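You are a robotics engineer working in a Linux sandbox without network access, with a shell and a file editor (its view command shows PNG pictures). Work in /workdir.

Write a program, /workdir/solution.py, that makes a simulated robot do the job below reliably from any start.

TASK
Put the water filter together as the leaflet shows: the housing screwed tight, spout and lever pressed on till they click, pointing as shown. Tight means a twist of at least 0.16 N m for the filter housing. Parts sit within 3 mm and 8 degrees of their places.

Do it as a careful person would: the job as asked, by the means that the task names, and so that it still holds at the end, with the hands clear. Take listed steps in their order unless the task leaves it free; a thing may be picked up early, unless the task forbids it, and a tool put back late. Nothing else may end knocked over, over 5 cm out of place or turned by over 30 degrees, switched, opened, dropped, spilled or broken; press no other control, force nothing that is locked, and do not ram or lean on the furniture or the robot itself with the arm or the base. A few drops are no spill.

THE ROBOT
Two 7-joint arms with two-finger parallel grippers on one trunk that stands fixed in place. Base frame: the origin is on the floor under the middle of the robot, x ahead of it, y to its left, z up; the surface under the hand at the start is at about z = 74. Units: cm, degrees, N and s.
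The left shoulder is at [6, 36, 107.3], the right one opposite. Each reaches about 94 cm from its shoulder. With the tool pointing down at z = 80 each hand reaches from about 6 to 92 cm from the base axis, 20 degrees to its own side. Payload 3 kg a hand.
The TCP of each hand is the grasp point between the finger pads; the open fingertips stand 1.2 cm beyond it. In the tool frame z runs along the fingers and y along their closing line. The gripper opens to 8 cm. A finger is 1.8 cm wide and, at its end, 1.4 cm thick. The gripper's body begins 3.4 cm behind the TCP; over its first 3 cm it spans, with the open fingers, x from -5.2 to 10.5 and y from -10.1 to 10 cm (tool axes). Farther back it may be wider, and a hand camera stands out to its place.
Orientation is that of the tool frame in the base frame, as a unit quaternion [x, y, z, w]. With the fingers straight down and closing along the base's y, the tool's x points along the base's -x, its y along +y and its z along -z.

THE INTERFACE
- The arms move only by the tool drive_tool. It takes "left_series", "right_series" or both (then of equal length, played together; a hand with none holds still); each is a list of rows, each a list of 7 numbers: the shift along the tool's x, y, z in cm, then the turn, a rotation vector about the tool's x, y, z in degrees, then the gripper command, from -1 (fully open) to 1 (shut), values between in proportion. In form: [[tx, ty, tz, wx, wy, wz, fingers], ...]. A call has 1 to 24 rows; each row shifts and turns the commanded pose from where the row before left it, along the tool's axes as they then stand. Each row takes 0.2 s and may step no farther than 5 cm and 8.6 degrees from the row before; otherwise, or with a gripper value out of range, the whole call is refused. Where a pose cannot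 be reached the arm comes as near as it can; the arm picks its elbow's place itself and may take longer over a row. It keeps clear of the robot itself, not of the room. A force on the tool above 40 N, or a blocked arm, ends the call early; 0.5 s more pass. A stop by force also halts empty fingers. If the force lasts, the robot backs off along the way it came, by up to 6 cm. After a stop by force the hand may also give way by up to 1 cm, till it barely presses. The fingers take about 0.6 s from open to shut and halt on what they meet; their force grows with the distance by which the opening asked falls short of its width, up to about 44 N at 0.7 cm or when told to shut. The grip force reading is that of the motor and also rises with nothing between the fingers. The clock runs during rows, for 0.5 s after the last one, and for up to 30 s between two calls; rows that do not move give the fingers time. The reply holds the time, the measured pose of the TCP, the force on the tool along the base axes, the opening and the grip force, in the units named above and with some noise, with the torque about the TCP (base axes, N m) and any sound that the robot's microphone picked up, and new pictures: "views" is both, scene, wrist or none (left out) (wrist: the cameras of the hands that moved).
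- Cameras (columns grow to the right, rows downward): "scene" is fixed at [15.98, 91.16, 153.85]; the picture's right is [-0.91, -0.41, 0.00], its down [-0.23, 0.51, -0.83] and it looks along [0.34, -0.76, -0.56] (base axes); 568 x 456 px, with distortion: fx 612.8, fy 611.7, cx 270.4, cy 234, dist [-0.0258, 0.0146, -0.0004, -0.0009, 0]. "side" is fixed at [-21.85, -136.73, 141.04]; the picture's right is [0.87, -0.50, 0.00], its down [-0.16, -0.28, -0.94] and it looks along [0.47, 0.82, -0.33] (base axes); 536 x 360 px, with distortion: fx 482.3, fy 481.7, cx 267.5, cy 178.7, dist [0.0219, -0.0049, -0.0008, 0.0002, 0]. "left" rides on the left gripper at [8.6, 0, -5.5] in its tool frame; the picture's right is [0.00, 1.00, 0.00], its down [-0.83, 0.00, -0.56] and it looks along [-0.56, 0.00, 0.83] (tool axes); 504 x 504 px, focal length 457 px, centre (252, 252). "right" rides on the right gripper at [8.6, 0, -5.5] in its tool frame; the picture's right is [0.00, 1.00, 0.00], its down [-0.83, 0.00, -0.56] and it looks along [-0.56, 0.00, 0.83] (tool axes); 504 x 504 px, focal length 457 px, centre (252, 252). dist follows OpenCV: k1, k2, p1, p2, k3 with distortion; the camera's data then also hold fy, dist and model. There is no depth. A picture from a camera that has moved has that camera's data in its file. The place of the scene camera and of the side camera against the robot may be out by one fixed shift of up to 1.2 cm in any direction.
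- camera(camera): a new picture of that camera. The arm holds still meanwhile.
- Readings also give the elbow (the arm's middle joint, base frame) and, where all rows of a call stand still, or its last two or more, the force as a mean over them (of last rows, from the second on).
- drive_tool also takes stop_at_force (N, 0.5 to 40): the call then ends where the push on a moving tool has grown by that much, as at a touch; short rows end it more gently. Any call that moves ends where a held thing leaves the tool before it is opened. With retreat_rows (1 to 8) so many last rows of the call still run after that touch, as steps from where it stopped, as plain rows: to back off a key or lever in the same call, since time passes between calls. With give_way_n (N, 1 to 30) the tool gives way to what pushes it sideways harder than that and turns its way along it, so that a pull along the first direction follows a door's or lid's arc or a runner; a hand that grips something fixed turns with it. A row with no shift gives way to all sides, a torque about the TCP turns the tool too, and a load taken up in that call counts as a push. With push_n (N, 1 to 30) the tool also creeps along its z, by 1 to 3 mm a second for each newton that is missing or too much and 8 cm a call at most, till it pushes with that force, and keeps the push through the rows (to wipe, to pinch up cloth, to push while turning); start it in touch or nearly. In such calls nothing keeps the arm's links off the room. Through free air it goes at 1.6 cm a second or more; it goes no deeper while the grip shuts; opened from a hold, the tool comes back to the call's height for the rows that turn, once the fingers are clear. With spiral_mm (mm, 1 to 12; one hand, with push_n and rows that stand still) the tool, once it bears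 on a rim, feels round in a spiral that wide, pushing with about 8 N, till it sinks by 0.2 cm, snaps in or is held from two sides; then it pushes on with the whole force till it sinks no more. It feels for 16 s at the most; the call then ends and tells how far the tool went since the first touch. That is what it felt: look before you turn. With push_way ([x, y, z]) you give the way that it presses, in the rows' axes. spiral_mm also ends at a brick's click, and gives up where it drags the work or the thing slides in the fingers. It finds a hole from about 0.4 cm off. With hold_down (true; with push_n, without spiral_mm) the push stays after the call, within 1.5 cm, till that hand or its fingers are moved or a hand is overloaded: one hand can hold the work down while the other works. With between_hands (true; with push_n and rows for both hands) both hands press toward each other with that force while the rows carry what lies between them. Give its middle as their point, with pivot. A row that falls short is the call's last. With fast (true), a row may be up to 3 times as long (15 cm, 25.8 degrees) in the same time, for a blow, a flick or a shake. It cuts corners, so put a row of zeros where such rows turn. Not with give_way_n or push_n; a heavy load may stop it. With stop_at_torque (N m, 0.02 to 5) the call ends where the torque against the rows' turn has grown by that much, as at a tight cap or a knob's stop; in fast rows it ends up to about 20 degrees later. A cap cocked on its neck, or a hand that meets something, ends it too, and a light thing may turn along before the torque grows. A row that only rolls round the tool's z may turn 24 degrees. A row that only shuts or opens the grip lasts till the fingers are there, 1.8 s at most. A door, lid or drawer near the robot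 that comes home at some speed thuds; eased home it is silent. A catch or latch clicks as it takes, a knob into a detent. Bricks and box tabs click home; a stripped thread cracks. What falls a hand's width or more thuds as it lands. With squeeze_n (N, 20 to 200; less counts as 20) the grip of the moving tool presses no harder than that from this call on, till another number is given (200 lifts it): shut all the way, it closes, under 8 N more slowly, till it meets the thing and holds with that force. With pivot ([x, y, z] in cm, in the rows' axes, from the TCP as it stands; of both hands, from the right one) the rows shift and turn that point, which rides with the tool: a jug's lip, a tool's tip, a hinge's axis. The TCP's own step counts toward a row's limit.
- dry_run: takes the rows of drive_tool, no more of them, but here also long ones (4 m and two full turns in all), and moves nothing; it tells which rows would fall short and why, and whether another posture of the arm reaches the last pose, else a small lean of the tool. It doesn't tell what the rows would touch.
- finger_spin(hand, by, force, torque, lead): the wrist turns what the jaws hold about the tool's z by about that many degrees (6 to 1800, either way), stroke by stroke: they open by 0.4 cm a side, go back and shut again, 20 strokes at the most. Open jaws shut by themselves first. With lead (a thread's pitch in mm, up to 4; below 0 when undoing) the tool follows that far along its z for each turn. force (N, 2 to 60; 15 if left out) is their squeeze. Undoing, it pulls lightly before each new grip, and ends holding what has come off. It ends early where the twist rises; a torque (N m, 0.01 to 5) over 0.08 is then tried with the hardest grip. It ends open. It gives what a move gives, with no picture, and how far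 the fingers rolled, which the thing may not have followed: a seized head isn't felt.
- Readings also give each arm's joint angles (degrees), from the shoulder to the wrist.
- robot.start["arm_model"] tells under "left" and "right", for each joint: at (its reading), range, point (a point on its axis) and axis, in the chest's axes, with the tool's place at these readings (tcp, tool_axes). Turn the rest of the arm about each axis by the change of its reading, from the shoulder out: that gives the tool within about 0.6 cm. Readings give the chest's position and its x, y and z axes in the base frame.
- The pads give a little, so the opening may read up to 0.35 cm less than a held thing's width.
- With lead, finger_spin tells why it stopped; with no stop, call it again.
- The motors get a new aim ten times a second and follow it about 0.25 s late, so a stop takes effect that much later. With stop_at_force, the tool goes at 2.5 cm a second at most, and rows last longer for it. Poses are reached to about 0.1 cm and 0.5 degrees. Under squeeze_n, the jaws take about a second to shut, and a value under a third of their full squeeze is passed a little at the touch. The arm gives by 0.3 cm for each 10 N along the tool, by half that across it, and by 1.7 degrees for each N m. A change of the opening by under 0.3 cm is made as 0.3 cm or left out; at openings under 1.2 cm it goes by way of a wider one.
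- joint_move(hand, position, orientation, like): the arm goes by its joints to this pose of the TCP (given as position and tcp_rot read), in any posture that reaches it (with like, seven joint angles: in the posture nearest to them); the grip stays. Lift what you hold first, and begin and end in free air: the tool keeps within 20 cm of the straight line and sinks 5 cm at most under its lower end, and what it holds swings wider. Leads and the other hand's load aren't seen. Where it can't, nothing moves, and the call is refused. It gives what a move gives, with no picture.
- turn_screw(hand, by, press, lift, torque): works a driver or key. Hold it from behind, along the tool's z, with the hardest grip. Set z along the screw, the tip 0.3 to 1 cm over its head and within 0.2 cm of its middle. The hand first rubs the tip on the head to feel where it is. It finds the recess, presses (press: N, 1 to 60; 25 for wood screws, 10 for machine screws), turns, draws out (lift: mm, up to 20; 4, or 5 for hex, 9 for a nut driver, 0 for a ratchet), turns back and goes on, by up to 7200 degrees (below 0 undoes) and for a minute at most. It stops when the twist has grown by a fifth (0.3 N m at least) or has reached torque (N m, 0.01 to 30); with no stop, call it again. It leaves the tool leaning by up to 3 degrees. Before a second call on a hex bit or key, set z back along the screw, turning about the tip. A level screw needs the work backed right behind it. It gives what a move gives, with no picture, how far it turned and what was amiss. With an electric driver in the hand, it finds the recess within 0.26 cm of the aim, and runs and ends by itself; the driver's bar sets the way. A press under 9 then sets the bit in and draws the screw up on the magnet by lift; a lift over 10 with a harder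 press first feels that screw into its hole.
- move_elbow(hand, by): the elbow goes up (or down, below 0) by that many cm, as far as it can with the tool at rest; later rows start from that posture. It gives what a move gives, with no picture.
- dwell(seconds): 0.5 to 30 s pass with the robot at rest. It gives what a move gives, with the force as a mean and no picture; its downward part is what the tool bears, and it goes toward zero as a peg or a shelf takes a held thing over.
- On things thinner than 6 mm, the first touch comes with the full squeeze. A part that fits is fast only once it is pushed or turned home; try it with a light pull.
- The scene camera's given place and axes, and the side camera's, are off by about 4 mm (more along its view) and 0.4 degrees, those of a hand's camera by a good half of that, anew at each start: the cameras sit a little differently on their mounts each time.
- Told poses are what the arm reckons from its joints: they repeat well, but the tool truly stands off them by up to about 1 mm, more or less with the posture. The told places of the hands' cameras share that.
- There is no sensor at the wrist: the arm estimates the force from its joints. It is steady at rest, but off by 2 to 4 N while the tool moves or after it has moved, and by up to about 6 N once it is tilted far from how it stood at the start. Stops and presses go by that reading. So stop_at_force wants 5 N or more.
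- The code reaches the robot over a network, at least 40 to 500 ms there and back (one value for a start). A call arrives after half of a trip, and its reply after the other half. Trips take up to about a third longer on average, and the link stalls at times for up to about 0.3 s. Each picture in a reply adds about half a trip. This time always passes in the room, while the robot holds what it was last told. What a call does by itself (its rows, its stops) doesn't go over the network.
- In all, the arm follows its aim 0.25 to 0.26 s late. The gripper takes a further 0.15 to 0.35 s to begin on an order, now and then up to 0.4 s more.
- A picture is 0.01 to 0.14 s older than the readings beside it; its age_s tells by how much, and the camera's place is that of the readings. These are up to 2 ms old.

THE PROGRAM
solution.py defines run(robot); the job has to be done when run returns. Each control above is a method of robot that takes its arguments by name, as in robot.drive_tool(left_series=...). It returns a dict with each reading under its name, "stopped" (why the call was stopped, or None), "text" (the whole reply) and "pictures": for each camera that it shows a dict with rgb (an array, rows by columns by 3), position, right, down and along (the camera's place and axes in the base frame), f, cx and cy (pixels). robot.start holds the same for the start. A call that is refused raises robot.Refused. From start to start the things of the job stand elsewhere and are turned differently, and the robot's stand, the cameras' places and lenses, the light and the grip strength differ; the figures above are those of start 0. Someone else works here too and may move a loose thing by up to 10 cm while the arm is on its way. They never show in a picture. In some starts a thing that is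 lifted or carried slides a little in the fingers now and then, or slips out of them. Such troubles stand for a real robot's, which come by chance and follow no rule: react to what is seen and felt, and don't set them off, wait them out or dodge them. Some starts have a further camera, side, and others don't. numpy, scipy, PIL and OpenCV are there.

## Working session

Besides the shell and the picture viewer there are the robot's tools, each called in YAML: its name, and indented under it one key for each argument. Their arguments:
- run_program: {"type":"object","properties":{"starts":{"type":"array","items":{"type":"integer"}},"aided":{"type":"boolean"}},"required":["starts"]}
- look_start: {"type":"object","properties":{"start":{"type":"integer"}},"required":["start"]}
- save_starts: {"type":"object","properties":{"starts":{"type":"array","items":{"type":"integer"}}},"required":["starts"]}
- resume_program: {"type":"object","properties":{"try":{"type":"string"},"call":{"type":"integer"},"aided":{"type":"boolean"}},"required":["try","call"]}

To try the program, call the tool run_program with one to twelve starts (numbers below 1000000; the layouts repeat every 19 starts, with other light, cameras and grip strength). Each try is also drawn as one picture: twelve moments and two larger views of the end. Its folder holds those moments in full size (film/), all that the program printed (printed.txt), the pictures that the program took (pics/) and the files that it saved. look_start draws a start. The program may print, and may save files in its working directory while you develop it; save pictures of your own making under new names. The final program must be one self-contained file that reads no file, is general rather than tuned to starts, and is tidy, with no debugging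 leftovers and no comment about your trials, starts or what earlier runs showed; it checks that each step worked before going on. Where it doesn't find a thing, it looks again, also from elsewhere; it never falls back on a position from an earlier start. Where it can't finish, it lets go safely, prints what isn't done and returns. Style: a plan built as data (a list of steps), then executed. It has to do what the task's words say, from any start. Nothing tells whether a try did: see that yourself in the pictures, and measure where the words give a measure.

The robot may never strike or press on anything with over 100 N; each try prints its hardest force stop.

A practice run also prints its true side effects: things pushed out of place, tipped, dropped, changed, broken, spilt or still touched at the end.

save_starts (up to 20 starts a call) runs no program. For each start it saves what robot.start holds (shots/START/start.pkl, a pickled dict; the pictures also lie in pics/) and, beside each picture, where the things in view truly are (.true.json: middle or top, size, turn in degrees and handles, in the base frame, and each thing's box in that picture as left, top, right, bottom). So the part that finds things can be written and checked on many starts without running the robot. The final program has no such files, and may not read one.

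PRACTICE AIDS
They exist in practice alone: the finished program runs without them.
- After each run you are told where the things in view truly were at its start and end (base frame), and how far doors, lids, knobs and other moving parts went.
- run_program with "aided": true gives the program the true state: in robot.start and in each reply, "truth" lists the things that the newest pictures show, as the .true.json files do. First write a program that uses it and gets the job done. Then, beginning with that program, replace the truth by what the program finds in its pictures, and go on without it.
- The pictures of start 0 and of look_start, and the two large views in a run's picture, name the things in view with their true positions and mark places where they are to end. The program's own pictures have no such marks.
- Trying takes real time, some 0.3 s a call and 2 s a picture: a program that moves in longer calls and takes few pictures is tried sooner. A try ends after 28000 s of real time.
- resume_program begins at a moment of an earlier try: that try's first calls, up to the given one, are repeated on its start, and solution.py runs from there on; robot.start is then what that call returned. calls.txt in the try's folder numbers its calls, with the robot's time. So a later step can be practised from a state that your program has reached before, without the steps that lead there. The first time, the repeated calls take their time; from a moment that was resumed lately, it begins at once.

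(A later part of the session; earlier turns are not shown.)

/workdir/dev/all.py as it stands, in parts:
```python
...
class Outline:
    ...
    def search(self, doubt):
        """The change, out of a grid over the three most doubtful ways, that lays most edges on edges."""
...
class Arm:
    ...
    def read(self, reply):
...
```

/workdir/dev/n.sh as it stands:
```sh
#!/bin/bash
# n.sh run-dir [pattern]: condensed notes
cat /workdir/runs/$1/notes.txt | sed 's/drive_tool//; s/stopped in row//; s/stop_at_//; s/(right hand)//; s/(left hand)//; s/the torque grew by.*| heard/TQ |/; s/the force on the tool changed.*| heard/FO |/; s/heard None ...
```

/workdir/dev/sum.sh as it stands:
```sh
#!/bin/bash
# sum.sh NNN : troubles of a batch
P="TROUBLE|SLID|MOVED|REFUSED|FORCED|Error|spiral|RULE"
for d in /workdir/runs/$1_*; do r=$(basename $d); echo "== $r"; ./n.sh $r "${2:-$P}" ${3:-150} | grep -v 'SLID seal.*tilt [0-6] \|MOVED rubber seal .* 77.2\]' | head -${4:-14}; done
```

run_program:
  starts: [123,128,119,122]
  aided: true

```text
start 123: the program ran to its end; ended at 596 s after 327 calls; force stops 0; side effects: none; picture: runs/045_start123/film.png
truly, at the start (base frame, cm): water filter base middle [53.9, 7.4, 76.9], turned 10.0 degrees; rubber seal middle [44.1, 21.6, 74.6], turned 122.0 degrees; carbon cartridge middle [33.8, 6.9, 77.6], turned -56.0 degrees; pleated sleeve middle [37.2, 31.5, 78.2], turned 124.0 degrees; cartridge stopper middle [51.6, -21.0, 75.3], turned 65.0 degrees; filter housing middle [46.7, -9.9, 77.6], turned 84.0 degrees; filter spout middle [33.3, -14.6, 81.1], turned -104.0 degrees; filter lever middle [30.3, 16.6, 74.9], turned 174.0 degrees; upper tier middle [52.5, -35.0, 75.6], turned -180.0 degrees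; leaflet middle [77.6, 11.5, 87.3], turned -92.0 degrees; divider middle [36.5, -37.9, 77.0], turned -180.0 degrees; spout stand middle [34.5, -10.1, 75.3], turned -104.0 degrees; inner lid middle [52.5, -44.5, 74.9], turned -180.0 degrees; divider middle [36.5, -42.1, 77.0], turned -180.0 degrees; divider rack middle [36.5, -40.0, 75.1], turned -90.0 degrees; sesame brittle packet middle [43.5, 46.8, 75.3], turned -2.0 degrees
truly, at the end (base frame, cm): water filter base middle [50.9, 6.1, 76.9], turned 6.0 degrees; rubber seal middle [47.8, 4.9, 77.2], turned 112.0 degrees; carbon cartridge middle [47.7, 4.9, 81.4], turned -68.0 degrees; pleated sleeve middle [47.8, 4.9, 80.8], turned -101.0 degrees; cartridge stopper middle [47.8, 4.9, 85.5], turned 56.0 degrees; filter housing middle [47.8, 4.9, 83.1], turned -150.0 degrees; filter spout middle [58.4, 7.9, 83.0], turned 7.0 degrees; filter lever middle [55.9, 2.1, 78.0], turned 7.0 degrees; divider middle [36.5, -42.1, 77.0], turned 180.0 degrees; sesame brittle packet middle [43.5, 46.8, 75.3], turned -2.0 degrees; divider middle [36.5, -37.9, 77.0], turned 180.0 degrees; omelette cup middle [37.5, -64.5, 76.1], turned -99.0 degrees; rice tier middle [49.5, -60.0, 76.1], turned -90.0 degrees; divider rack middle [36.5, -40.0, 75.1], turned -90.0 degrees; inner lid middle [52.5, -44.5, 74.9], turned -180.0 degrees; bean cup middle [37.0, -74.0, 76.1], turned -84.0 degrees

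start 128: the program ran to its end; ended at 491 s after 270 calls; force stops 0; side effects: none; picture: runs/045_start128/film.png
truly, at the start (base frame, cm): water filter base middle [52.4, -8.3, 76.9], turned -97.0 degrees; rubber seal middle [36.7, -4.8, 74.6], turned -56.0 degrees; carbon cartridge middle [28.9, 13.9, 77.6], turned 35.0 degrees; pleated sleeve middle [41.7, 6.9, 78.2], turned -107.0 degrees; cartridge stopper middle [33.6, 3.6, 75.3], turned -24.0 degrees; filter housing middle [48.0, -30.0, 77.6], turned -88.0 degrees; filter spout middle [32.3, -32.6, 81.1], turned -105.0 degrees; filter lever middle [59.3, 4.9, 74.9], turned -46.0 degrees; upper tier middle [52.5, -50.0, 75.6], turned -180.0 degrees; divider middle [36.5, -52.9, 77.0], turned -180.0 degrees; leaflet middle [75.5, -5.3, 87.3], turned -83.0 degrees; spout stand middle [33.5, -28.1, 75.3], turned -105.0 degrees; inner lid middle [52.5, -59.5, 74.9], turned -180.0 degrees; sesame brittle packet middle [43.5, 31.8, 75.3], turned -2.0 degrees; divider middle [36.5, -57.1, 77.0], turned -180.0 degrees; divider rack middle [36.5, -55.0, 75.1], turned -90.0 degrees
truly, at the end (base frame, cm): water filter base middle [52.4, -8.0, 76.9], turned -102.0 degrees; rubber seal middle [52.1, -4.6, 77.2], turned -63.0 degrees; carbon cartridge middle [52.2, -4.6, 81.4], turned 22.0 degrees; pleated sleeve middle [52.2, -4.6, 80.8], turned -121.0 degrees; cartridge stopper middle [52.2, -4.6, 85.5], turned -36.0 degrees; filter housing middle [52.2, -4.6, 83.1], turned -143.0 degrees; filter spout middle [51.7, -15.7, 83.0], turned -103.0 degrees; filter lever middle [47.0, -11.5, 78.0], turned -102.0 degrees; divider middle [36.5, -52.9, 77.0], turned -180.0 degrees; divider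 middle [36.5, -57.1, 77.0], turned -180.0 degrees; divider rack middle [36.5, -55.0, 75.1], turned -90.0 degrees; teal mailer right outer wall middle [38.5, 47.8, 74.1], turned to -0.0 degrees (shut 90.0, open 0.0); teal mailer middle [38.5, 59.0, 74.1], turned -90.0 degrees; teal mailer right wall top middle [38.5, 44.8, 74.1], turned to 0.0 degrees (shut 90.0, open 0.0); teal mailer right front ear middle [30.6, 48.4, 74.1], turned to -0.0 degrees (shut 90.0, open 0.0); teal mailer right back ear middle [46.4, 48.4, 74.1], turned to 0.0 degrees (shut 90.0, open 0.0)
truly, parts that move: teal mailer right outer wall turns from 90 (shut) to 0 (open) degrees: -0 at the start, -0 to -0 on the way, -0 at the end; teal mailer right wall top turns from 90 (shut) to 0 (open) degrees: 0 at the start, 0 to 0 on the way, 0 at the end; teal mailer right front ear turns from 90 (shut) to 0 (open) degrees: -0 at the start, -0 to -0 on the way, -0 at the end; teal mailer right back ear turns from 90 (shut) to 0 (open) degrees: 0 at the start, 0 to 0 on the way, 0 at the end; teal mailer right inner wall turns from 90 (shut) to 0 (open) degrees: 0 at the start, 0 to 0 on the way, 0 at the end; teal mailer front wall turns from 90 (shut) to 0 (open) degrees: 0 at the start, 0 to 0 on the way, 0 at the end; teal mailer back wall turns from 90 (shut) to 0 (open) degrees: -0 at the start, -0 to -0 on the way, -0 at the end

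start 119: the program ran to its end; ended at 435 s after 254 calls; force stops 0; side effects: none; picture: runs/045_start119/film.png
truly, at the start (base frame, cm): water filter base middle [55.6, -5.1, 76.9], turned -76.0 degrees; rubber seal middle [61.2, 21.6, 74.6], turned -30.0 degrees; carbon cartridge middle [66.8, 28.8, 77.6], turned 51.0 degrees; pleated sleeve middle [33.7, 27.1, 78.2], turned 13.0 degrees; cartridge stopper middle [55.3, -20.6, 75.3], turned -56.0 degrees; filter housing middle [37.8, 7.3, 77.6], turned -91.0 degrees; filter spout middle [38.6, -23.5, 81.1], turned -81.0 degrees; filter lever middle [53.0, 13.4, 74.9], turned -172.0 degrees; spout stand middle [37.8, -18.9, 75.3], turned -81.0 degrees; sesame brittle packet middle [48.5, 41.8, 75.3], turned -2.0 degrees; divider middle [41.5, -42.9, 77.0], turned -180.0 degrees; upper tier middle [57.5, -40.0, 75.6], turned -180.0 degrees; leaflet middle [76.8, -9.3, 87.3], turned -95.0 degrees; divider middle [41.5, -47.1, 77.0], turned -180.0 degrees; divider rack middle [41.5, -45.0, 75.1], turned -90.0 degrees; inner lid middle [57.5, -49.5, 74.9], turned -180.0 degrees
truly, at the end (base frame, cm): water filter base middle [55.5, -4.9, 76.9], turned -78.0 degrees; rubber seal middle [53.9, -1.9, 77.2], turned -29.0 degrees; carbon cartridge middle [53.9, -1.9, 81.4], turned 50.0 degrees; pleated sleeve middle [53.9, -1.9, 80.8], turned 13.0 degrees; cartridge stopper middle [53.9, -1.9, 85.5], turned -59.0 degrees; filter housing middle [53.9, -1.9, 83.1], turned -163.0 degrees; filter spout middle [58.0, -12.2, 83.0], turned -77.0 degrees; filter lever middle [52.0, -10.3, 78.0], turned -75.0 degrees; divider middle [41.5, -47.1, 77.0], turned -180.0 degrees; divider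 middle [41.5, -42.9, 77.0], turned -180.0 degrees; divider rack middle [41.5, -45.0, 75.1], turned -90.0 degrees; teal mailer right inner wall middle [43.5, 51.8, 74.1], turned to 0.0 degrees (shut 90.0, open 0.0); teal mailer right front ear middle [35.6, 58.4, 74.1], turned to -0.0 degrees (shut 90.0, open 0.0); sesame brittle packet middle [48.5, 41.8, 75.3], turned -2.0 degrees; omelette cup middle [42.5, -69.5, 76.1], turned -99.0 degrees; rice tier middle [54.5, -65.0, 76.1], turned -90.0 degrees
truly, parts that move: teal mailer right inner wall turns from 90 (shut) to 0 (open) degrees: 0 at the start, 0 to 0 on the way, 0 at the end; teal mailer right front ear turns from 90 (shut) to 0 (open) degrees: -0 at the start, -0 to -0 on the way, -0 at the end; teal mailer right wall top turns from 90 (shut) to 0 (open) degrees: 0 at the start, 0 to 0 on the way, 0 at the end; teal mailer right outer wall turns from 90 (shut) to 0 (open) degrees: -0 at the start, -0 to -0 on the way, -0 at the end

start 122: the program ran to its end; ended at 818 s after 417 calls; force stops 0; side effects: none; picture: runs/045_start122/film.png
truly, at the start (base frame, cm): water filter base middle [50.4, 17.1, 76.9], turned -176.0 degrees; rubber seal middle [56.1, 31.0, 74.6], turned -94.0 degrees; carbon cartridge middle [45.7, 36.7, 77.6], turned -34.0 degrees; pleated sleeve middle [57.6, 2.1, 78.2], turned -82.0 degrees; cartridge stopper middle [35.8, -8.1, 75.3], turned -52.0 degrees; filter housing middle [57.9, -16.6, 77.6], turned 160.0 degrees; filter spout middle [49.1, -5.5, 81.1], turned -73.0 degrees; filter lever middle [32.1, 15.6, 74.9], turned 2.0 degrees; spout stand middle [47.8, -1.0, 75.3], turned -74.0 degrees; upper tier middle [57.5, -30.0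, 75.6], turned -180.0 degrees; sesame brittle packet middle [48.5, 51.8, 75.3], turned -2.0 degrees; divider middle [41.5, -32.9, 77.0], turned -180.0 degrees; leaflet middle [81.8, 8.8, 87.3], turned -86.0 degrees; divider middle [41.5, -37.1, 77.0], turned -180.0 degrees; divider rack middle [41.5, -35.0, 75.1], turned -90.0 degrees; inner lid middle [57.5, -39.5, 74.9], turned -180.0 degrees
truly, at the end (base frame, cm): water filter base middle [50.4, 17.3, 76.9], turned -175.0 degrees; rubber seal middle [53.6, 18.5, 77.2], turned -80.0 degrees; carbon cartridge middle [53.6, 18.5, 81.4], turned -40.0 degrees; pleated sleeve middle [53.6, 18.5, 80.8], turned -30.0 degrees; cartridge stopper middle [53.6, 18.5, 85.5], turned -47.0 degrees; filter housing middle [53.6, 18.5, 83.1], turned -105.0 degrees; filter spout middle [42.9, 15.7, 83.0], turned -174.0 degrees; filter lever middle [45.5, 21.4, 78.0], turned -175.0 degrees; omelette cup middle [42.5, -59.5, 76.1], turned -99.0 degrees; sesame brittle packet middle [48.5, 51.8, 75.3], turned -2.0 degrees; divider middle [41.5, -37.1, 77.0], turned -180.0 degrees; teal mailer right inner wall middle [43.5, 61.8, 74.1], turned to 0.0 degrees (shut 90.0, open 0.0); bean cup middle [42.0, -69.0, 76.1], turned -84.0 degrees; rice tier middle [54.5, -55.0, 76.1], turned -90.0 degrees; divider middle [41.5, -32.9, 77.0], turned -180.0 degrees; teal mailer right wall top middle [43.5, 64.8, 74.1], turned to 0.0 degrees (shut 90.0, open 0.0)
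truly, parts that move: teal mailer right inner wall turns from 90 (shut) to 0 (open) degrees: 0 at the start, 0 to 0 on the way, 0 at the end; teal mailer right wall top turns from 90 (shut) to 0 (open) degrees: 0 at the start, 0 to 0 on the way, 0 at the end; teal mailer right front ear turns from 90 (shut) to 0 (open) degrees: -0 at the start, -0 to -0 on the way, -0 at the end; teal mailer right outer wall turns from 90 (shut) to 0 (open) degrees: -0 at the start, -0 to -0 on the way, -0 at the end; teal mailer right back ear turns from 90 (shut) to 0 (open) degrees: 0 at the start, 0 to 0 on the way, 0 at the end; teal mailer front wall turns from 90 (shut) to 0 (open) degrees: 0 at the start, 0 to 0 on the way, 0 at the end; teal mailer right lid wing turns from 90 (shut) to 0 (open) degrees: 0 at the start, 0 to 0 on the way, 0 at the end
```

```bash
cd /workdir/dev; ./sum.sh 045 "TROUBLE|SLID|MOVED|REFUSED|FORCED|Error|spiral|RULE|TAKE|SET at" 170 60
```

```text
== 045_start119
 15   18.0 TAKE seal left tilt 0 worth 4.9
 33   61.2    *  {'push_n': 8, 'spiral_mm': 3} |  3 : it sank and bears again, or is held from |  z 79.0 F [-1.2, 0.8, 0.4] T [-0.17, -0.13, -0.01] w 2.56 j7 -46.8 base [
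 36   63.8 TAKE cartridge left tilt 0 worth 6.0
 56   93.2 TAKE sleeve right tilt 0 worth 5.0
 68  115.1   SLID sleeve [-6.08 -0.82 12.76] tilt 26 z 78.9 w 3.92
 68  115.1 TROUBLE in seat a part slipped out of the right hand
 69  116.7   MOVED pleated sleeve [ 0.7 -1.1 -0.7] to [49.0, 4.8, 78.2] tilt 0 dyaw 1.0 hand 16
 76  126.3 TAKE sleeve left tilt 0 worth 5.2
 96  158.6 TAKE stopper right tilt 0 worth 5.1
117  187.7 TAKE housing left tilt 45 worth 4.3
134  226.2   SET at lean 0 base [55.6, -5.1] -76.0 housing [-21.6 -10.8   6.5] y98 t0
134  226.2 TAKE housing right tilt 0 worth 6.1
191  333.4 TAKE spout left tilt 0 worth 5.4
220  379.6 TAKE lever right tilt 20 worth 4.0
230  398.0   SLID lever [-0.25 -0.   -0.01] tilt 0 z 77.1 w 2.38
232  404.6   SLID lever [ 0.24 -0.09  0.05] tilt 1 z 82.0 w 2.38
== 045_start122
 16   18.2 TAKE seal left tilt 0 worth 4.9
 22   46.0   MOVED rubber seal [0.8 1.6 0. ] to [56.9, 32.6, 74.6] tilt 0 dyaw -1.0 hand 6
 23   48.8   MOVED rubber seal [2.7 5.8 0. ] to [59.6, 38.4, 74.6] tilt 0 dyaw 9.0 hand 8
 24   50.0 TROUBLE in take the fingers closed to 2.2 cm, not on the seal
 31   58.2 TAKE seal left tilt 0 worth 4.9
 50   86.0 TAKE cartridge left tilt 0 worth 6.0
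 70  113.2 TAKE sleeve right tilt 0 worth 5.1
 82  134.7   SLID sleeve [-6.32  8.12 14.78] tilt 89 z 76.9 w 4.0
 82  134.7 TROUBLE in seat a part slipped out of the right hand
 90  146.1 TAKE sleeve right tilt 90 worth 3.1
106  199.7   SET at lean 90 base [50.4, 17.1] -176.0 sleeve [-6.9 14.   2.5] y-154 t90
106  199.7 TAKE sleeve left tilt 55 worth 3.8
116  221.4   SLID sleeve [0.33 0.07 0.14] tilt 90 z 78.7 w 4.9
124  238.3   SET at lean 0 base [50.4, 17.1] -176.0 sleeve [-7.5 17.5  4.2] y140 t0
124  238.3 TAKE sleeve left tilt 0 worth 5.1
145  272.4 TAKE stopper left tilt 0 worth 5.0
165  299.3 TAKE housing right tilt 90 worth 2.5
175  321.7   SLID housing [-0.04  0.05  2.67] tilt 90 z 77.5 w 0.0
175  321.7 TROUBLE in take a part slipped out of the right hand
182  332.4 TAKE housing left tilt 90 worth 2.3
199  377.3   SET at lean 0 base [50.4, 17.1] -176.0 housing [-6.4 33.3  6.5] y-118 t0
199  377.3 TAKE housing right tilt 0 worth 6.0
256  487.0 TAKE spout left tilt 0 worth 4.6
286  531.8 TAKE lever right tilt 0 worth 4.8
298  560.2   SLID lever [-10.43  -3.57  10.1 ] tilt 180 z 74.9 w 0.0
298  560.2 TROUBLE in set_down a part slipped out of the right hand
306  571.9 TAKE lever left tilt 25 worth 3.2
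310  579.9 TAKE lever left tilt 150 worth -0.6
326  635.1   MOVED filter lever [ 0.4  0.2 -0.3] to [51.5, 33.9, 74.9] tilt 90 dyaw -39.0 hand 1
327  636.7   SET at lean 105 base [50.5, 17.3] -175.0 lever [ -2.4 -15.5   0.9] y88 t90
332  641.8 TAKE lever left tilt 90 worth 2.5
336  657.6 TAKE lever left tilt 90 worth 2.7
352  704.2   SET at lean 90 base [50.5, 17.3] -175.0 lever [  6.8 -16.    0.9] y145 t90
357  710.9 TAKE lever left tilt 47 worth 1.9
371  744.3   MOVED filter lever [ 0.6  0.7 -0.4] to [58.9, 34.2, 74.9] tilt 0 dyaw -2.0 hand 1
372  745.9   SET at lean 20 base [50.5, 17.3] -175.0 lever [ -9.8 -15.2   0.9] y53 t0
377  753.1 TAKE lever left tilt 15 worth 5.3
381  761.8 TAKE lever left tilt 25 worth 2.9
== 045_start123
 14   19.3 TAKE seal left tilt 0 worth 4.9
 32   79.2    *  {'push_n': 8, 'spiral_mm': 3}  |  z 79.02 F [-4.0, 0.9, 9.6] T [0.06, -0.05, 0.05] w 2.48 j7 -156.5 base [53.1, 7.1] 10.0 seal [-3.4  0.1  4.3] y107 t0
 35   82.6 TAKE cartridge right tilt 0 worth 6.0
 58  116.6 TAKE sleeve right tilt 0 worth 4.5
 69  133.6   SLID sleeve [0.23 0.05 3.14] tilt 0 z 88.3 w 4.86
 69  133.6   MOVED water filter base [-0.5 -3.   0. ] to [52.6, 4.2, 76.9] tilt 0 dyaw 23.0 hand 16
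 69  133.6   MOVED carbon cartridge [ 0.3 -4.2  0.1] to [50.3, 1.5, 81.5] tilt 2 dyaw 25.0 hand 12
 70  133.6 TROUBLE in seat the base is not where it was
 79  153.7   SLID sleeve [ 1.07 -0.16 -0.15] tilt 16 z 88.4 w 4.86
 79  153.7   MOVED water filter base [-1.6  1.9  0. ] to [51.0, 6.1, 76.9] tilt 0 dyaw -24.0 hand 17
 79  153.7   MOVED carbon cartridge [-2.3  3.2  0.1] to [48.0, 4.9, 81.5] tilt 5 dyaw -24.0 hand 12
 79  153.7   MOVED filter housing [-4.9  9.8  1.6] to [41.8, -0.1, 79.2] tilt 122 dyaw 115.0 hand 16
 80  153.7 TROUBLE in seat the base is not where it was
 81  155.0   MOVED filter housing [  0.9 -10.9  -1.6] to [42.7, -11.0, 77.6] tilt 90 dyaw 57.0 hand 24
 82  156.1   MOVED filter housing [ -3.7 -14.8   0. ] to [39.0, -25.8, 77.6] tilt 90 dyaw 0.0 hand 39
 89  174.8   SLID sleeve [ 0.76  0.06 -0.28] tilt 29 z 89.0 w 4.86
 89  174.8   MOVED filter housing [ 5.  12.4  0. ] to [43.8, -14.0, 77.6] tilt 90 dyaw -91.0 hand 25
 91  176.4   SLID sleeve [ 0.98  0.04 -0.69] tilt 34 z 88.6 w 4.86
 92  178.1   SLID sleeve [ 0.41  0.01 -0.57] tilt 44 z 87.5 w 4.86
 95  181.8   SLID sleeve [ 0.77 -0.01 -2.33] tilt 80 z 87.4 w 4.86
 96  183.4   SLID sleeve [-0.05  0.08 -0.42] tilt 86 z 87.5 w 4.86
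 97  200.6   SLID sleeve [-0.07  0.01 -0.31] tilt 90 z 87.6 w 4.86
 97  200.6    *  {'push_n': 8, 'spiral_mm': 3}  |  z 88.49 F [-3.3, -2.5, 8.6] T [-0.39, -0.17, 0.09] w 4.86 j7 26.6 base [51.0, 6.1] 9.0 sleeve [-6.3 -1.7 13.6] y122 t90
 97  200.6 TROUBLE in seat the sleeve does not go down to its seat
103  212.2   MOVED pleated sleeve [-0.8  1.3 -1.7] to [47.3, 15.8, 76.5] tilt 90 dyaw -22.0 hand 5
104  213.9   SET at lean 0 base [51.0, 6.1] 9.0 sleeve [-2.1 11.1  2.5] y102 t90
104  213.9 TAKE sleeve left tilt 0 worth 5.2
110  224.9 TROUBLE in take the sleeve is not where it was
117  234.1 TAKE sleeve left tilt 45 worth 3.1
133  271.7   SET at lean 0 base [51.0, 6.1] 9.0 sleeve [-1.6 16.2  4.2] y-101 t0
133  271.7 TAKE sleeve left tilt 0 worth 5.2
154  303.1 TAKE stopper right tilt 0 worth 4.8
182  338.8 TAKE housing left tilt 78 worth 3.2
198  377.1   SET at lean 0 base [51.0, 6.1] 9.0 housing [ -6.7 -18.4   6.5] y35 t0
198  377.1 TAKE housing right tilt 0 worth 6.0
263  492.6 TAKE spout left tilt 0 worth 4.8
293  537.7 TAKE lever right tilt 20 worth 3.8
== 045_start128
 16   20.7 TAKE seal right tilt 0 worth 4.9
 35   64.2 TAKE cartridge right tilt 0 worth 6.0
 58   97.4 TAKE sleeve right tilt 0 worth 5.3
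 61  103.3   MOVED pleated sleeve [-1.6 -6.5  0. ] to [40.1, 0.4, 78.2] tilt 0 dyaw -1.0 hand 11
 63  104.4 TROUBLE in take the sleeve is not where it was
 71  116.4 TAKE sleeve right tilt 0 worth 5.3
 92  154.7 TAKE stopper right tilt 0 worth 5.1
112  184.7 TAKE housing right tilt 55 worth 3.8
130  232.3   SET at lean 0 base [52.4, -8.3] -97.0 housing [19.2 -2.3  6.5] y127 t0
130  232.3 TAKE housing right tilt 0 worth 6.0
184  342.9 TAKE spout left tilt 0 worth 4.9
215  392.5 TAKE lever right tilt 0 worth 5.7
232  427.9   SET at lean 0 base [52.4, -8.0] -102.0 lever [-16.2   0.    0.9] y102 t0
238  436.6 TAKE lever left tilt 20 worth 3.2
```

```bash
cd /workdir/dev && ls ../runs/044_start123/pics | head -8; ls ../runs/044_start123/pics | wc -l; cat > w4.py <<'E'
import sys,glob,cv2,numpy as np
from PIL import Image
run,a,b=sys.argv[1],int(sys.argv[2]),int(sys.argv[3]);n=int(sys.argv[4]) if len(sys.argv)>4 else 210
fs=sorted(glob.glob(f'/workdir/runs/{run}/pics/*.png'))[a:b];ims=[]
for f in fs:
    im=cv2.resize(np.array(Image.open(f).convert('RGB'))[::-1,::-1],(n,n),interpolation=cv2.INTER_AREA)
    cv2.putText(im,f.split('/')[-1][:-4],(3,14),0,.5,(255,255,0),1);ims.append(im)
c=1680//n;M=np.zeros((n*((len(ims)+c-1)//c),n*c,3),np.uint8)
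for k,i in enumerate(ims): M[k//c*n:k//c*n+n,k%c*n:k%c*n+n]=i
Image.fromarray(M).save('m1.png')
E
python w4.py 044_start123 18 66; awk '{printf "%s:%s:%s ", $1,$2,substr($4,1,1)}' ../runs/044_start123/calls.txt | cut -c 900-4400
```

```text
000_left.json
000_left.png
000_right.json
000_right.png
000_scene.json
000_scene.png
000_side.json
000_side.png
160
:d 90:142.0:d 91:143.2:d 92:144.2:d 93:145.9:j 94:146.0:c 95:147.4:j 96:147.4:c 97:153.8:j 98:155.1:d 99:155.9:d 100:155.9:c 101:157.2:d 102:160.0:d 103:161.7:d 104:162.8:d 105:162.9:c 106:170.9:d 107:172.1:d 108:172.2:c 109:173.4:d 110:176.6:d 111:177.7:d 112:179.3:d 113:181.1:d 114:184.9:j 115:189.0:j 116:190.3:d 117:191.5:d 118:191.5:c 119:192.9:d 120:195.7:d 121:197.3:d 122:198.5:d 123:198.5:c 124:202.8:d 125:202.9:c 126:204.2:d 127:205.8:d 128:205.8:c 129:206.9:d 130:207.0:c 131:208.2:d 132:213.6:d 133:216.1:d 134:217.3:d 135:218.8:d 136:218.9:c 137:220.6:d 138:224.4:j 139:227.3:j 140:228.7:d 141:229.9:d 142:229.9:c 143:230.8:d 144:233.6:d 145:234.7:d 146:236.0:d 147:236.1:c 148:239.8:d 149:239.8:c 150:241.1:d 151:242.9:d 152:243.0:c 153:244.0:d 154:246.5:d 155:247.7:d 156:249.2:d 157:249.3:c 158:253.7:d 159:256.4:j 160:257.9:d 161:259.6:d 162:259.6:c 163:260.6:d 164:263.3:d 165:264.8:d 166:266.0:d 167:266.0:c 168:275.4:d 169:277.9:d 170:278.0:c 171:279.3:d 172:282.2:d 173:283.2:d 174:284.8:d 175:287.5:d 176:291.8:j 177:293.0:d 178:294.1:d 179:294.2:c 180:295.1:d 181:298.0:d 182:299.2:d 183:300.4:d 184:300.4:c 185:304.3:d 186:304.4:c 187:306.5:d 188:311.5:d 189:311.6:c 190:313.1:d 191:315.0:d 192:316.2:d 193:317.8:d 194:317.8:c 195:318.9:d 196:319.8:d 197:322.8:d 198:323.5:d 199:325.2:d 200:331.0:d 201:334.6:d 202:335.4:d 203:336.6:d 204:337.4:d 205:340.7:d 206:341.6:d 207:343.3:d 208:350.3:d 209:353.8:d 210:354.7:d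 211:356.3:d 212:357.0:d 213:360.4:d 214:361.2:d 215:363.0:d 216:368.8:d 217:371.6:d 218:372.3:d 219:374.4:d 220:375.2:d 221:376.3:d 222:377.1:d 223:378.8:d 224:381.7:d 225:386.4:d 226:387.6:d 227:389.3:d 228:389.3:c 229:390.7:d 230:393.4:j 231:396.7:j 232:397.6:d 233:399.0:d 234:399.1:c 235:400.2:d 236:402.9:d 237:404.1:d 238:406.4:d 239:406.5:c 240:412.7:d 241:412.8:c 242:414.0:d 243:415.6:d 244:415.6:c 245:416.7:d 246:418.4:d 247:420.6:d 248:421.6:d 249:423.1:d 250:423.2:c 251:424.5:d 252:426.5:d 253:427.6:d 254:431.5:d 255:432.2:d 256:433.4:d 257:434.9:d 258:435.0:c 259:437.4:d 260:440.4:j 261:444.0:j 262:446.3:d 263:447.4:d 264:447.5:c 265:448.6:d 266:451.4:d 267:453.0:d 268:454.2:d 269:454.2:c 270:458.5:d 271:459.8:d 272:461.0:d 273:462.0:d 274:465.3:j 275:467.9:j 276:468.0:c 277:470.0:j 278:470.0:c 279:485.8:j 280:487.2:d 281:488.5:d 282:488.6:c 283:490.2:d 284:492.9:d 285:494.5:d 286:495.7:d 287:495.8:c 288:504.7:d 289:505.3:d 290:506.4:d 291:508.0:d 292:513.1:j 293:513.1:c 294:514.6:j 295:514.6:c 296:525.8:j 297:529.4:j 298:530.8:d 299:532.0:d 300:532.0:c 301:544.5:d 302:545.5:j 303:546.8:d 304:547.6:d 305:547.6:c 306:549.1:d 307:551.9:d 308:553.6:d 309:554.7:d 310:554.8:c 311:569.5:d 312:569.5:c 313:570.6:d 314:573.6:d 315:574.8:d 316:576.3:d 317:577.7:d 318:581.9:j 319:584.3:j 320:584.4:c 321:585.9:j 322:586.0:c 323:591.5:j 324:595.4:j 325:597.0:d 326:598.3:d 327:598.4:c 328:602.6:d 329:605.9:j 330:609.7:j 331:611.1:d 332:612.3:d 333:612.3:c 334:614.5:d 335:617.3:d 336:619.0:d 337:620.1:d 338:620.2:c 339:627.6:d 340:627.7:c 341:628.8:d 342:630.6:d 343:630.7:c 344:631.8:d 345:634.4:d 346:635.5:d 347:637.1:d 348:637.3:c 349:638.5:d 350:640.5:d 351:641.8:d 352:642.8:d 353:646.5:d 354:647.2:d 355:648.4:d 356:650.0:d 357:650.0:c 358:651.0:d 359:652.2:d 360:653.4:d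 361:656.0:j 
```

View /workdir/dev/m1.png

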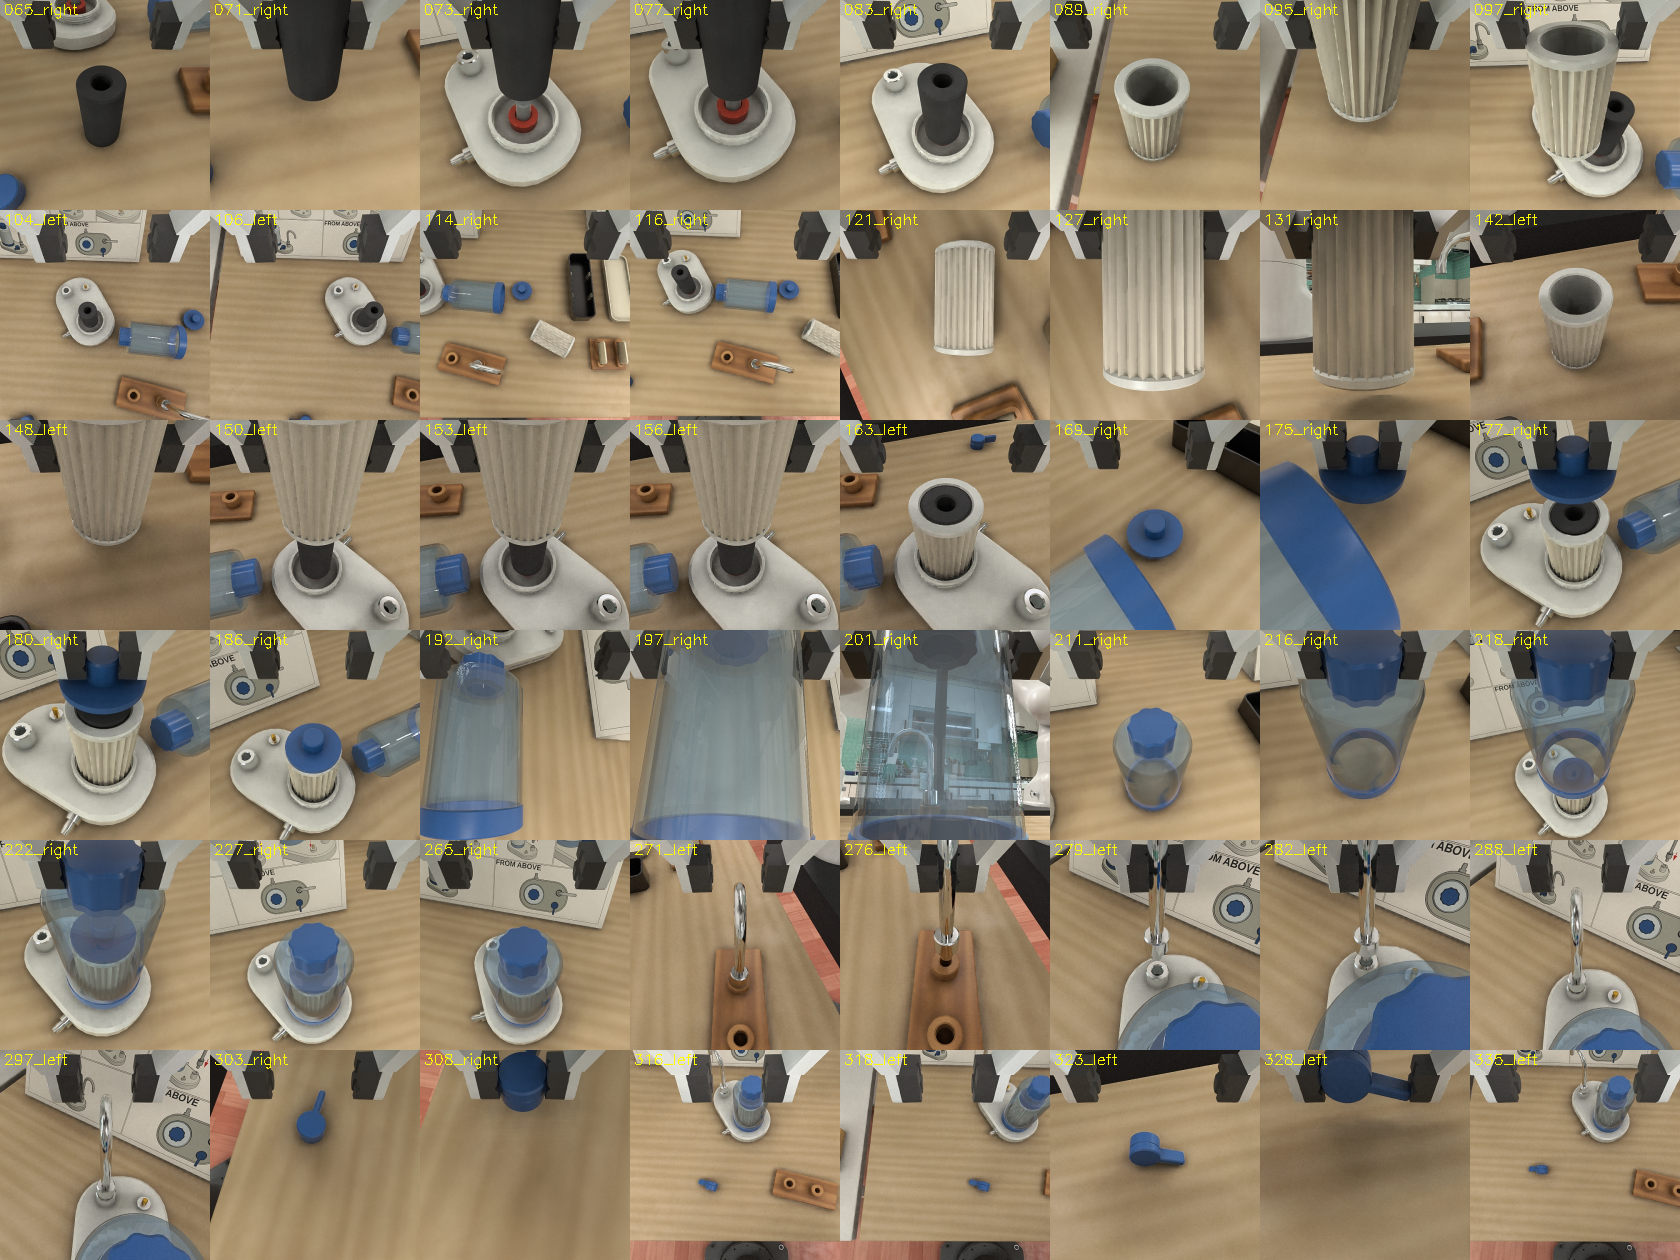

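```bash
cd /workdir/dev && for d in ../runs/0[3-4]*; do [ -f $d/notes.txt ] && grep -H 'SLID' $d/notes.txt | grep -v 'SLID seal.*tilt [0-6] ' | awk -v r=$(basename $d) '{$1="";print r,$0}' | cut -c1-110; done | grep -v '^03[4789]\|^04[01]' | awk '{k=$1" "$4; n[k]++; if(n[k]<=2) print}' ; ./n.sh 045_start123 'load sleeve|note base' 170 | head -24
```

```text
032_start69  45 91.3 SLID cartridge [-0.02 0.01 2.14] tilt 0 z 77.7 w 3.23
032_start69  219.0 SLID housing [-8.08 -1.67 8.19] tilt 90 z 77.6 w 0.0
032_start69  284.9 SLID housing [ 0.02 -0.26 0.02] tilt 2 z 82.5 w 3.84
032_start69  431.8 SLID spout [ 0.33 -1.02 15.16] tilt 102 z 75.6 w 0.0
032_start76  258.2 SLID housing [ -3.34 -11.57 16.93] tilt 88 z 78.2 w 0.0
032_start76  282.8 SLID housing [ 0.05 -0.26 0.03] tilt 90 z 79.7 w 3.84
033_start78  48 92.0 SLID cartridge [-24.93 -5.29 67.56] tilt 122 z 20.4 w 0.0
033_start80  205.8 SLID housing [ 0.15 -0.14 0.19] tilt 90 z 79.7 w 3.8
033_start82  198.2 SLID housing [-0.17 0.22 0.23] tilt 90 z 79.6 w 3.84
033_start82  229.0 SLID housing [-0.41 0. -0.04] tilt 1 z 82.8 w 3.84
033_start83  87 167.2 SLID stopper [0.02 0.04 0.52] tilt 0 z 88.4 w 1.64
035_start88  398.0 SLID stopper [ 0.66 -0.05 0.02] tilt 1 z 77.5 w 1.68
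035_start88  605.3 SLID spout [-3.29 -2.58 17.66] tilt 100 z 75.4 w 0.0
035_start89  373.8 SLID spout [-43.18 11.95 84.12] tilt 95 z 2.5 w 0.0
035_start90  327.8 SLID spout [-0.61 0.42 11.77] tilt 94 z 75.2 w 0.0
035_start90  416.8 SLID spout [-0.09 -0.05 0.31] tilt 93 z 76.9 w 0.82
035_start91  347.6 SLID spout [ -5.62 -10.3 12.14] tilt 93 z 74.8 w 0.0
035_start91  434.8 SLID spout [ 0.1 -0.08 -0.26] tilt 0 z 85.5 w 0.88
042_start117  176.2 SLID housing [0.13 0.36 0.42] tilt 90 z 79.7 w 3.9
042_start118  43 79.7 SLID cartridge [ 0.23 -0.06 2.16] tilt 1 z 77.7 w 3.28
042_start118  414.4 SLID lever [0.85 0.33 2.46] tilt 4 z 75.0 w 2.45
042_start118  417.5 SLID lever [-0.09 0.02 0.62] tilt 0 z 74.9 w 0.0
045_start119  68 115.1 SLID sleeve [-6.08 -0.82 12.76] tilt 26 z 78.9 w 3.92
045_start119  398.0 SLID lever [-0.25 -0. -0.01] tilt 0 z 77.1 w 2.38
045_start119  404.6 SLID lever [ 0.24 -0.09 0.05] tilt 1 z 82.0 w 2.38
045_start122  82 134.7 SLID sleeve [-6.32 8.12 14.78] tilt 89 z 76.9 w 4.0
045_start122  221.4 SLID sleeve [0.33 0.07 0.14] tilt 90 z 78.7 w 4.9
045_start122  321.7 SLID housing [-0.04 0.05 2.67] tilt 90 z 77.5 w 0.0
045_start122  560.2 SLID lever [-10.43 -3.57 10.1 ] tilt 180 z 74.9 w 0.0
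045_start123  69 133.6 SLID sleeve [0.23 0.05 3.14] tilt 0 z 88.3 w 4.86
045_start123  79 153.7 SLID sleeve [ 1.07 -0.16 -0.15] tilt 16 z 88.4 w 4.86
 14   19.3   note base [54.15  7.21 76.91] h9.5 l0.0 ERR [ 0.25 -0.19  0.01] Y 10.0 tilt 0 sup 0.64 score 1.57
 26   56.6   note base [54.02  7.35 76.91] h9.1 l0.0 ERR [ 0.12 -0.05  0.01] Y 10.0 tilt 0 sup 0.46 score 0.12
 29   59.6   note base [54.01  7.37 76.91] h9.3 l0.0 ERR [ 0.11 -0.03  0.01] Y 10.0 tilt 0 sup 0.41 score 0.60
 35   82.6   note base [53.15  7.15 76.91] h10.1 l0.0 ERR [ 0.05 -0.05  0.01] Y 10.0 tilt 0 sup 0.56 score 0.55
 48  105.5   note base [53.2   7.13 76.91] h10.2 l0.0 ERR [ 0.1  -0.07  0.01] Y 10.0 tilt 0 sup 0.55 score 1.06
 51  108.4   note base [53.2   7.11 76.91] h10.2 l0.0 ERR [ 0.1  -0.09  0.01] Y 10.0 tilt 0 sup 0.53 score 0.89
 53  109.6   note base [53.2   7.13 76.91] h10.3 l0.0 ERR [ 0.1  -0.07  0.01] Y 10.0 tilt 0 sup 0.54 score 1.15
 58  116.6   note base [53.21  7.12 76.91] h10.3 l0.0 ERR [ 0.11 -0.08  0.01] Y 10.0 tilt 0 sup 0.57 score 1.01
 68  129.3   load sleeve [37.31 31.46 80.45] h0.0 l0.9 ERR [ 0.11 -0.04 -0.05] Y 124.0 tilt 0 sup 1.36 w 4.91 inhand [0.09 0.01 5.7 ]
 77  143.2   note base [52.84  3.98 76.9 ] h32.9 l0.0 ERR [ 0.24 -0.22 -0.  ] Y 33.0 tilt 0 sup 0.46 score 1.16
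 87  163.0   note base [51.24  5.97 76.9 ] h8.8 l0.0 ERR [ 0.24 -0.13 -0.  ] Y 9.0 tilt 0 sup 0.39 score 1.04
 90  174.8   note base [51.1   6.12 76.9 ] h9.0 l0.0 ERR [ 0.1   0.02 -0.  ] Y 9.0 tilt 0 sup 0.40 score 1.04
 90  174.8   load sleeve [47.73  4.23 92.04] h38.9 l13.7 ERR [1.13 0.93 3.04] Y 160.0 tilt 29 sup 1.08 w 4.86 inhand [1.59 0.   5.19]
 93  178.1   note base [51.08  6.12 76.9 ] h9.1 l0.0 ERR [ 0.08  0.02 -0.  ] Y 9.0 tilt 0 sup 0.39 score 1.07
 93  178.1   load sleeve [48.09  4.65 89.95] h40.5 l0.2 ERR [1.89 1.45 2.45] Y 157.0 tilt 44 sup 0.79 w 4.86 inhand [ 1.57 -0.04  5.19]
100  206.8   load sleeve [51.09 16.96 79.88] h43.1 l0.1 ERR [ 2.79  2.56 -0.32] Y 133.0 tilt 90 sup 0.15 w 4.86 inhand [ 1.57 -0.01  5.19]
117  234.1   note base [51.25  5.94 76.9 ] h9.1 l0.0 ERR [ 0.25 -0.16 -0.  ] Y 9.0 tilt 0 sup 0.70 score 1.62
126  250.0   load sleeve [47.59 15.88 78.65] h-69.3 l89.9 ERR [ 0.39  0.08 -0.15] Y 110.0 tilt 90 sup 1.67 w 4.91 inhand [4.5  0.04 5.11]
129  265.1   load sleeve [46.92 20.9  80.15] h164.8 l0.4 ERR [-0.08 -0.    0.25] Y -92.0 tilt 0 sup 0.53 w 4.91 inhand [4.48 0.04 5.16]
143  284.7   load sleeve [47.01 20.96 80.41] h-149.5 l1.0 ERR [ 0.01 -0.04  0.01] Y -92.0 tilt 0 sup 1.07 w 4.91 inhand [0.08 0.   5.7 ]
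145  288.0   note base [51.03  6.08 76.9 ] h8.9 l0.0 ERR [ 0.03 -0.02 -0.  ] Y 9.0 tilt 0 sup 0.57 score 0.53
145  288.0   load sleeve [48.33  4.47 91.56] h-155.2 l0.4 ERR [ 0.03 -0.03 -0.04] Y -98.0 tilt 1 sup 1.31 w 4.91 inhand [0.09 0.   5.7 ]
148  290.9   note base [51.03  6.09 76.9 ] h9.0 l0.0 ERR [ 0.03 -0.01 -0.  ] Y 9.0 tilt 0 sup 0.55 score 0.68
148  290.9   load sleeve [47.99  4.62 89.78] h-155.5 l0.3 ERR [-0.01 -0.08 -0.02] Y -98.0 tilt 1 sup 1.20 w 4.91 inhand [0.09 0.01 5.7 ]
```

```bash
cd /workdir/dev && python - <<'E'
import re,glob,collections,numpy as np
S=collections.defaultdict(list)
for d in sorted(glob.glob('/workdir/runs/0[34]*')):
    try: L=open(d+'/notes.txt').read().split('\n')
    except: continue
    for l in L:
        m=re.search(r'^ *(\d+).*load (\w+) .* l([\d.]+) ERR \[([^]]*)\].*tilt (\d+) sup ([-\d.]+)',l)
        if m:
            e=np.linalg.norm([float(x) for x in m[4].split()]);S[m[2]].append((float(m[6]),round(e,2),round(abs(float(m[3])-int(m[5]))),d[14:],m[1]))
for k,v in S.items():
    v.sort();print(k,len(v),np.percentile([x[0] for x in v],[5,25,50]).round(2));print('  low',v[:6]);print('  bad',[x for x in v if x[1]>.5 or x[2]>6])
E
```

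```text
seal 140 [1.4  1.52 1.58]
  low [(0.08, np.float64(2.23), 0, '037_start100', '43'), (1.1, np.float64(0.15), 0, '038_start105', '53'), (1.31, np.float64(0.1), 0, '038_start105', '25'), (1.35, np.float64(0.17), 0, '038_start104', '35'), (1.35, np.float64(0.23), 0, '038_start104', '25'), (1.37, np.float64(0.18), 0, '036_start95', '26')]
  bad [(0.08, np.float64(2.23), 0, '037_start100', '43')]
cartridge 126 [1.63 1.69 1.75]
  low [(1.6, np.float64(0.07), 0, '045_start128', '45'), (1.61, np.float64(0.12), 0, '037_start101', '69'), (1.61, np.float64(0.13), 0, '036_start96', '50'), (1.62, np.float64(0.11), 0, '036_start96', '45'), (1.62, np.float64(0.11), 0, '037_start101', '72'), (1.62, np.float64(0.14), 0, '037_start101', '67')]
  bad []
sleeve 126 [0.86 1.44 1.56]
  low [(0.15, np.float64(3.8), 90, '045_start123', '100'), (0.36, np.float64(0.47), 0, '045_start122', '120'), (0.42, np.float64(0.14), 178, '037_start103', '134'), (0.53, np.float64(0.26), 0, '045_start123', '129'), (0.66, np.float64(0.04), 1, '045_start122', '100'), (0.79, np.float64(3.42), 44, '045_start123', '93')]
  bad [(0.15, np.float64(3.8), 90, '045_start123', '100'), (0.42, np.float64(0.14), 178, '037_start103', '134'), (0.79, np.float64(3.42), 44, '045_start123', '93'), (1.08, np.float64(3.37), 15, '045_start123', '90'), (1.7, np.float64(0.19), 179, '037_start103', '154'), (1.7, np.float64(0.2), 180, '037_start103', '149'), (1.74, np.float64(0.16), 180, '037_start103', '151')]
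stopper 143 [1.13 1.35 1.43]
  low [(0.94, np.float64(0.14), 0, '040_start108', '47'), (0.95, np.float64(0.08), 0, '036_start92', '93'), (1.04, np.float64(0.14), 6, '033_start83', '91'), (1.1, np.float64(0.05), 0, '035_start91', '95'), (1.1, np.float64(0.1), 0, '040_start108', '50'), (1.1, np.float64(0.17), 2, '032_start69', '94')]
  bad [(1.29, np.float64(0.51), 5, '040_start109', '99')]
housing 232 [0.25 1.1  1.17]
  low [(0.14, np.float64(0.26), 0, '032_start73', '109'), (0.16, np.float64(0.32), 1, '032_start73', '111'), (0.18, np.float64(0.18), 0, '045_start122', '192'), (0.21, np.float64(0.03), 1, '045_start122', '195'), (0.21, np.float64(0.08), 1, '036_start92', '109'), (0.22, np.float64(0.09), 0, '036_start92', '111')]
  bad [(0.46, np.float64(1.6), 1, '036_start95', '128'), (0.49, np.float64(1.36), 2, '032_start76', '133'), (0.62, np.float64(1.8), 0, '036_start95', '125'), (0.68, np.float64(1.48), 3, '032_start76', '130'), (0.92, np.float64(1.12), 2, '045_start123', '194'), (0.99, np.float64(1.22), 2, '045_start123', '192'), (1.07, np.float64(0.66), 2, '042_start113', '115'), (1.08, np.float64(0.76), 7, '033_start82', '109'), (1.1, np.float64(0.65), 6, '033_start82', '111'), (1.21, np.float64(0.62), 1, '042_start117', '110'), (1.24, np.float64(0.55), 1, '042_start113', '112')]
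spout 158 [0.86 1.09 1.19]
  low [(0.71, np.float64(1.12), 0, '035_start90', '244'), (0.78, np.float64(0.11), 0, '034_start84', '25'), (0.79, np.float64(1.04), 1, '035_start90', '249'), (0.81, np.float64(0.27), 2, '034_start84', '207'), (0.82, np.float64(0.26), 2, '034_start84', '209'), (0.82, np.float64(1.07), 1, '035_start90', '247')]
  bad [(0.71, np.float64(1.12), 0, '035_start90', '244'), (0.79, np.float64(1.04), 1, '035_start90', '249'), (0.82, np.float64(1.07), 1, '035_start90', '247'), (0.85, np.float64(0.56), 2, '035_start90', '235'), (0.86, np.float64(0.59), 2, '035_start90', '233'), (0.86, np.float64(0.6), 2, '035_start90', '237'), (0.94, np.float64(0.57), 2, '035_start90', '230'), (0.95, np.float64(1.67), 0, '034_start84', '203'), (1.04, np.float64(0.84), 3, '035_start90', '201'), (1.14, np.float64(0.8), 4, '035_start90', '199'), (1.17, np.float64(1.93), 0, '034_start84', '119'), (1.18, np.float64(1.94), 0, '034_start84', '117'), (1.19, np.float64(1.85), 0, '034_start84', '114'), (1.21, np.float64(0.73), 10, '034_start84', '187'), (1.22, np.float64(1.18), 21, '034_start84', '189'), (1.25, np.float64(2.53), 5, '034_start84', '77'), (1.32, np.float64(0.82), 2, '034_start84', '49'), (1.35, np.float64(0.87), 2, '034_start84', '46')]
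lever 181 [0.87 1.36 1.48]
  low [(-0.1, np.float64(2.78), 0, '042_start118', '208'), (0.56, np.float64(0.67), 89, '037_start101', '346'), (0.63, np.float64(0.7), 88, '037_start101', '343'), (0.67, np.float64(0.69), 91, '037_start101', '333'), (0.67, np.float64(0.74), 90, '037_start101', '388'), (0.71, np.float64(0.64), 89, '037_start101', '335')]
  bad [(-0.1, np.float64(2.78), 0, '042_start118', '208'), (0.56, np.float64(0.67), 89, '037_start101', '346'), (0.63, np.float64(0.7), 88, '037_start101', '343'), (0.67, np.float64(0.69), 91, '037_start101', '333'), (0.67, np.float64(0.74), 90, '037_start101', '388'), (0.71, np.float64(0.64), 89, '037_start101', '335'), (0.73, np.float64(0.79), 90, '037_start101', '385'), (0.8, np.float64(0.62), 90, '037_start101', '354'), (0.82, np.float64(0.63), 89, '037_start101', '330'), (0.87, np.float64(0.56), 90, '037_start101', '328'), (0.93, np.float64(0.69), 91, '037_start101', '383'), (1.43, np.float64(0.05), 180, '034_start85', '97'), (1.45, np.float64(0.2), 180, '034_start85', '163'), (1.48, np.float64(0.1), 179, '034_start85', '119'), (1.48, np.float64(0.1), 180, '034_start85', '130'), (1.48, np.float64(0.17), 179, '034_start85', '152'), (1.5, np.float64(0.06), 180, '034_start85', '92'), (1.51, np.float64(0.03), 180, '034_start85', '108'), (1.54, np.float64(0.07), 180, '034_start85', '94'), (1.56, np.float64(0.11), 180, '034_start85', '141'), (1.58, np.float64(0.09), 180, '034_start85', '105'), (1.58, np.float64(0.17), 180, '034_start85', '149'), (1.59, np.float64(0.2), 179, '034_start85', '160'), (1.6, np.float64(0.21), 180, '034_start85', '171'), (1.61, np.float64(0.09), 180, '034_start85', '127'), (1.61, np.float64(0.11), 180, '034_start85', '116'), (1.63, np.float64(0.17), 179, '034_start85', '138')]
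```

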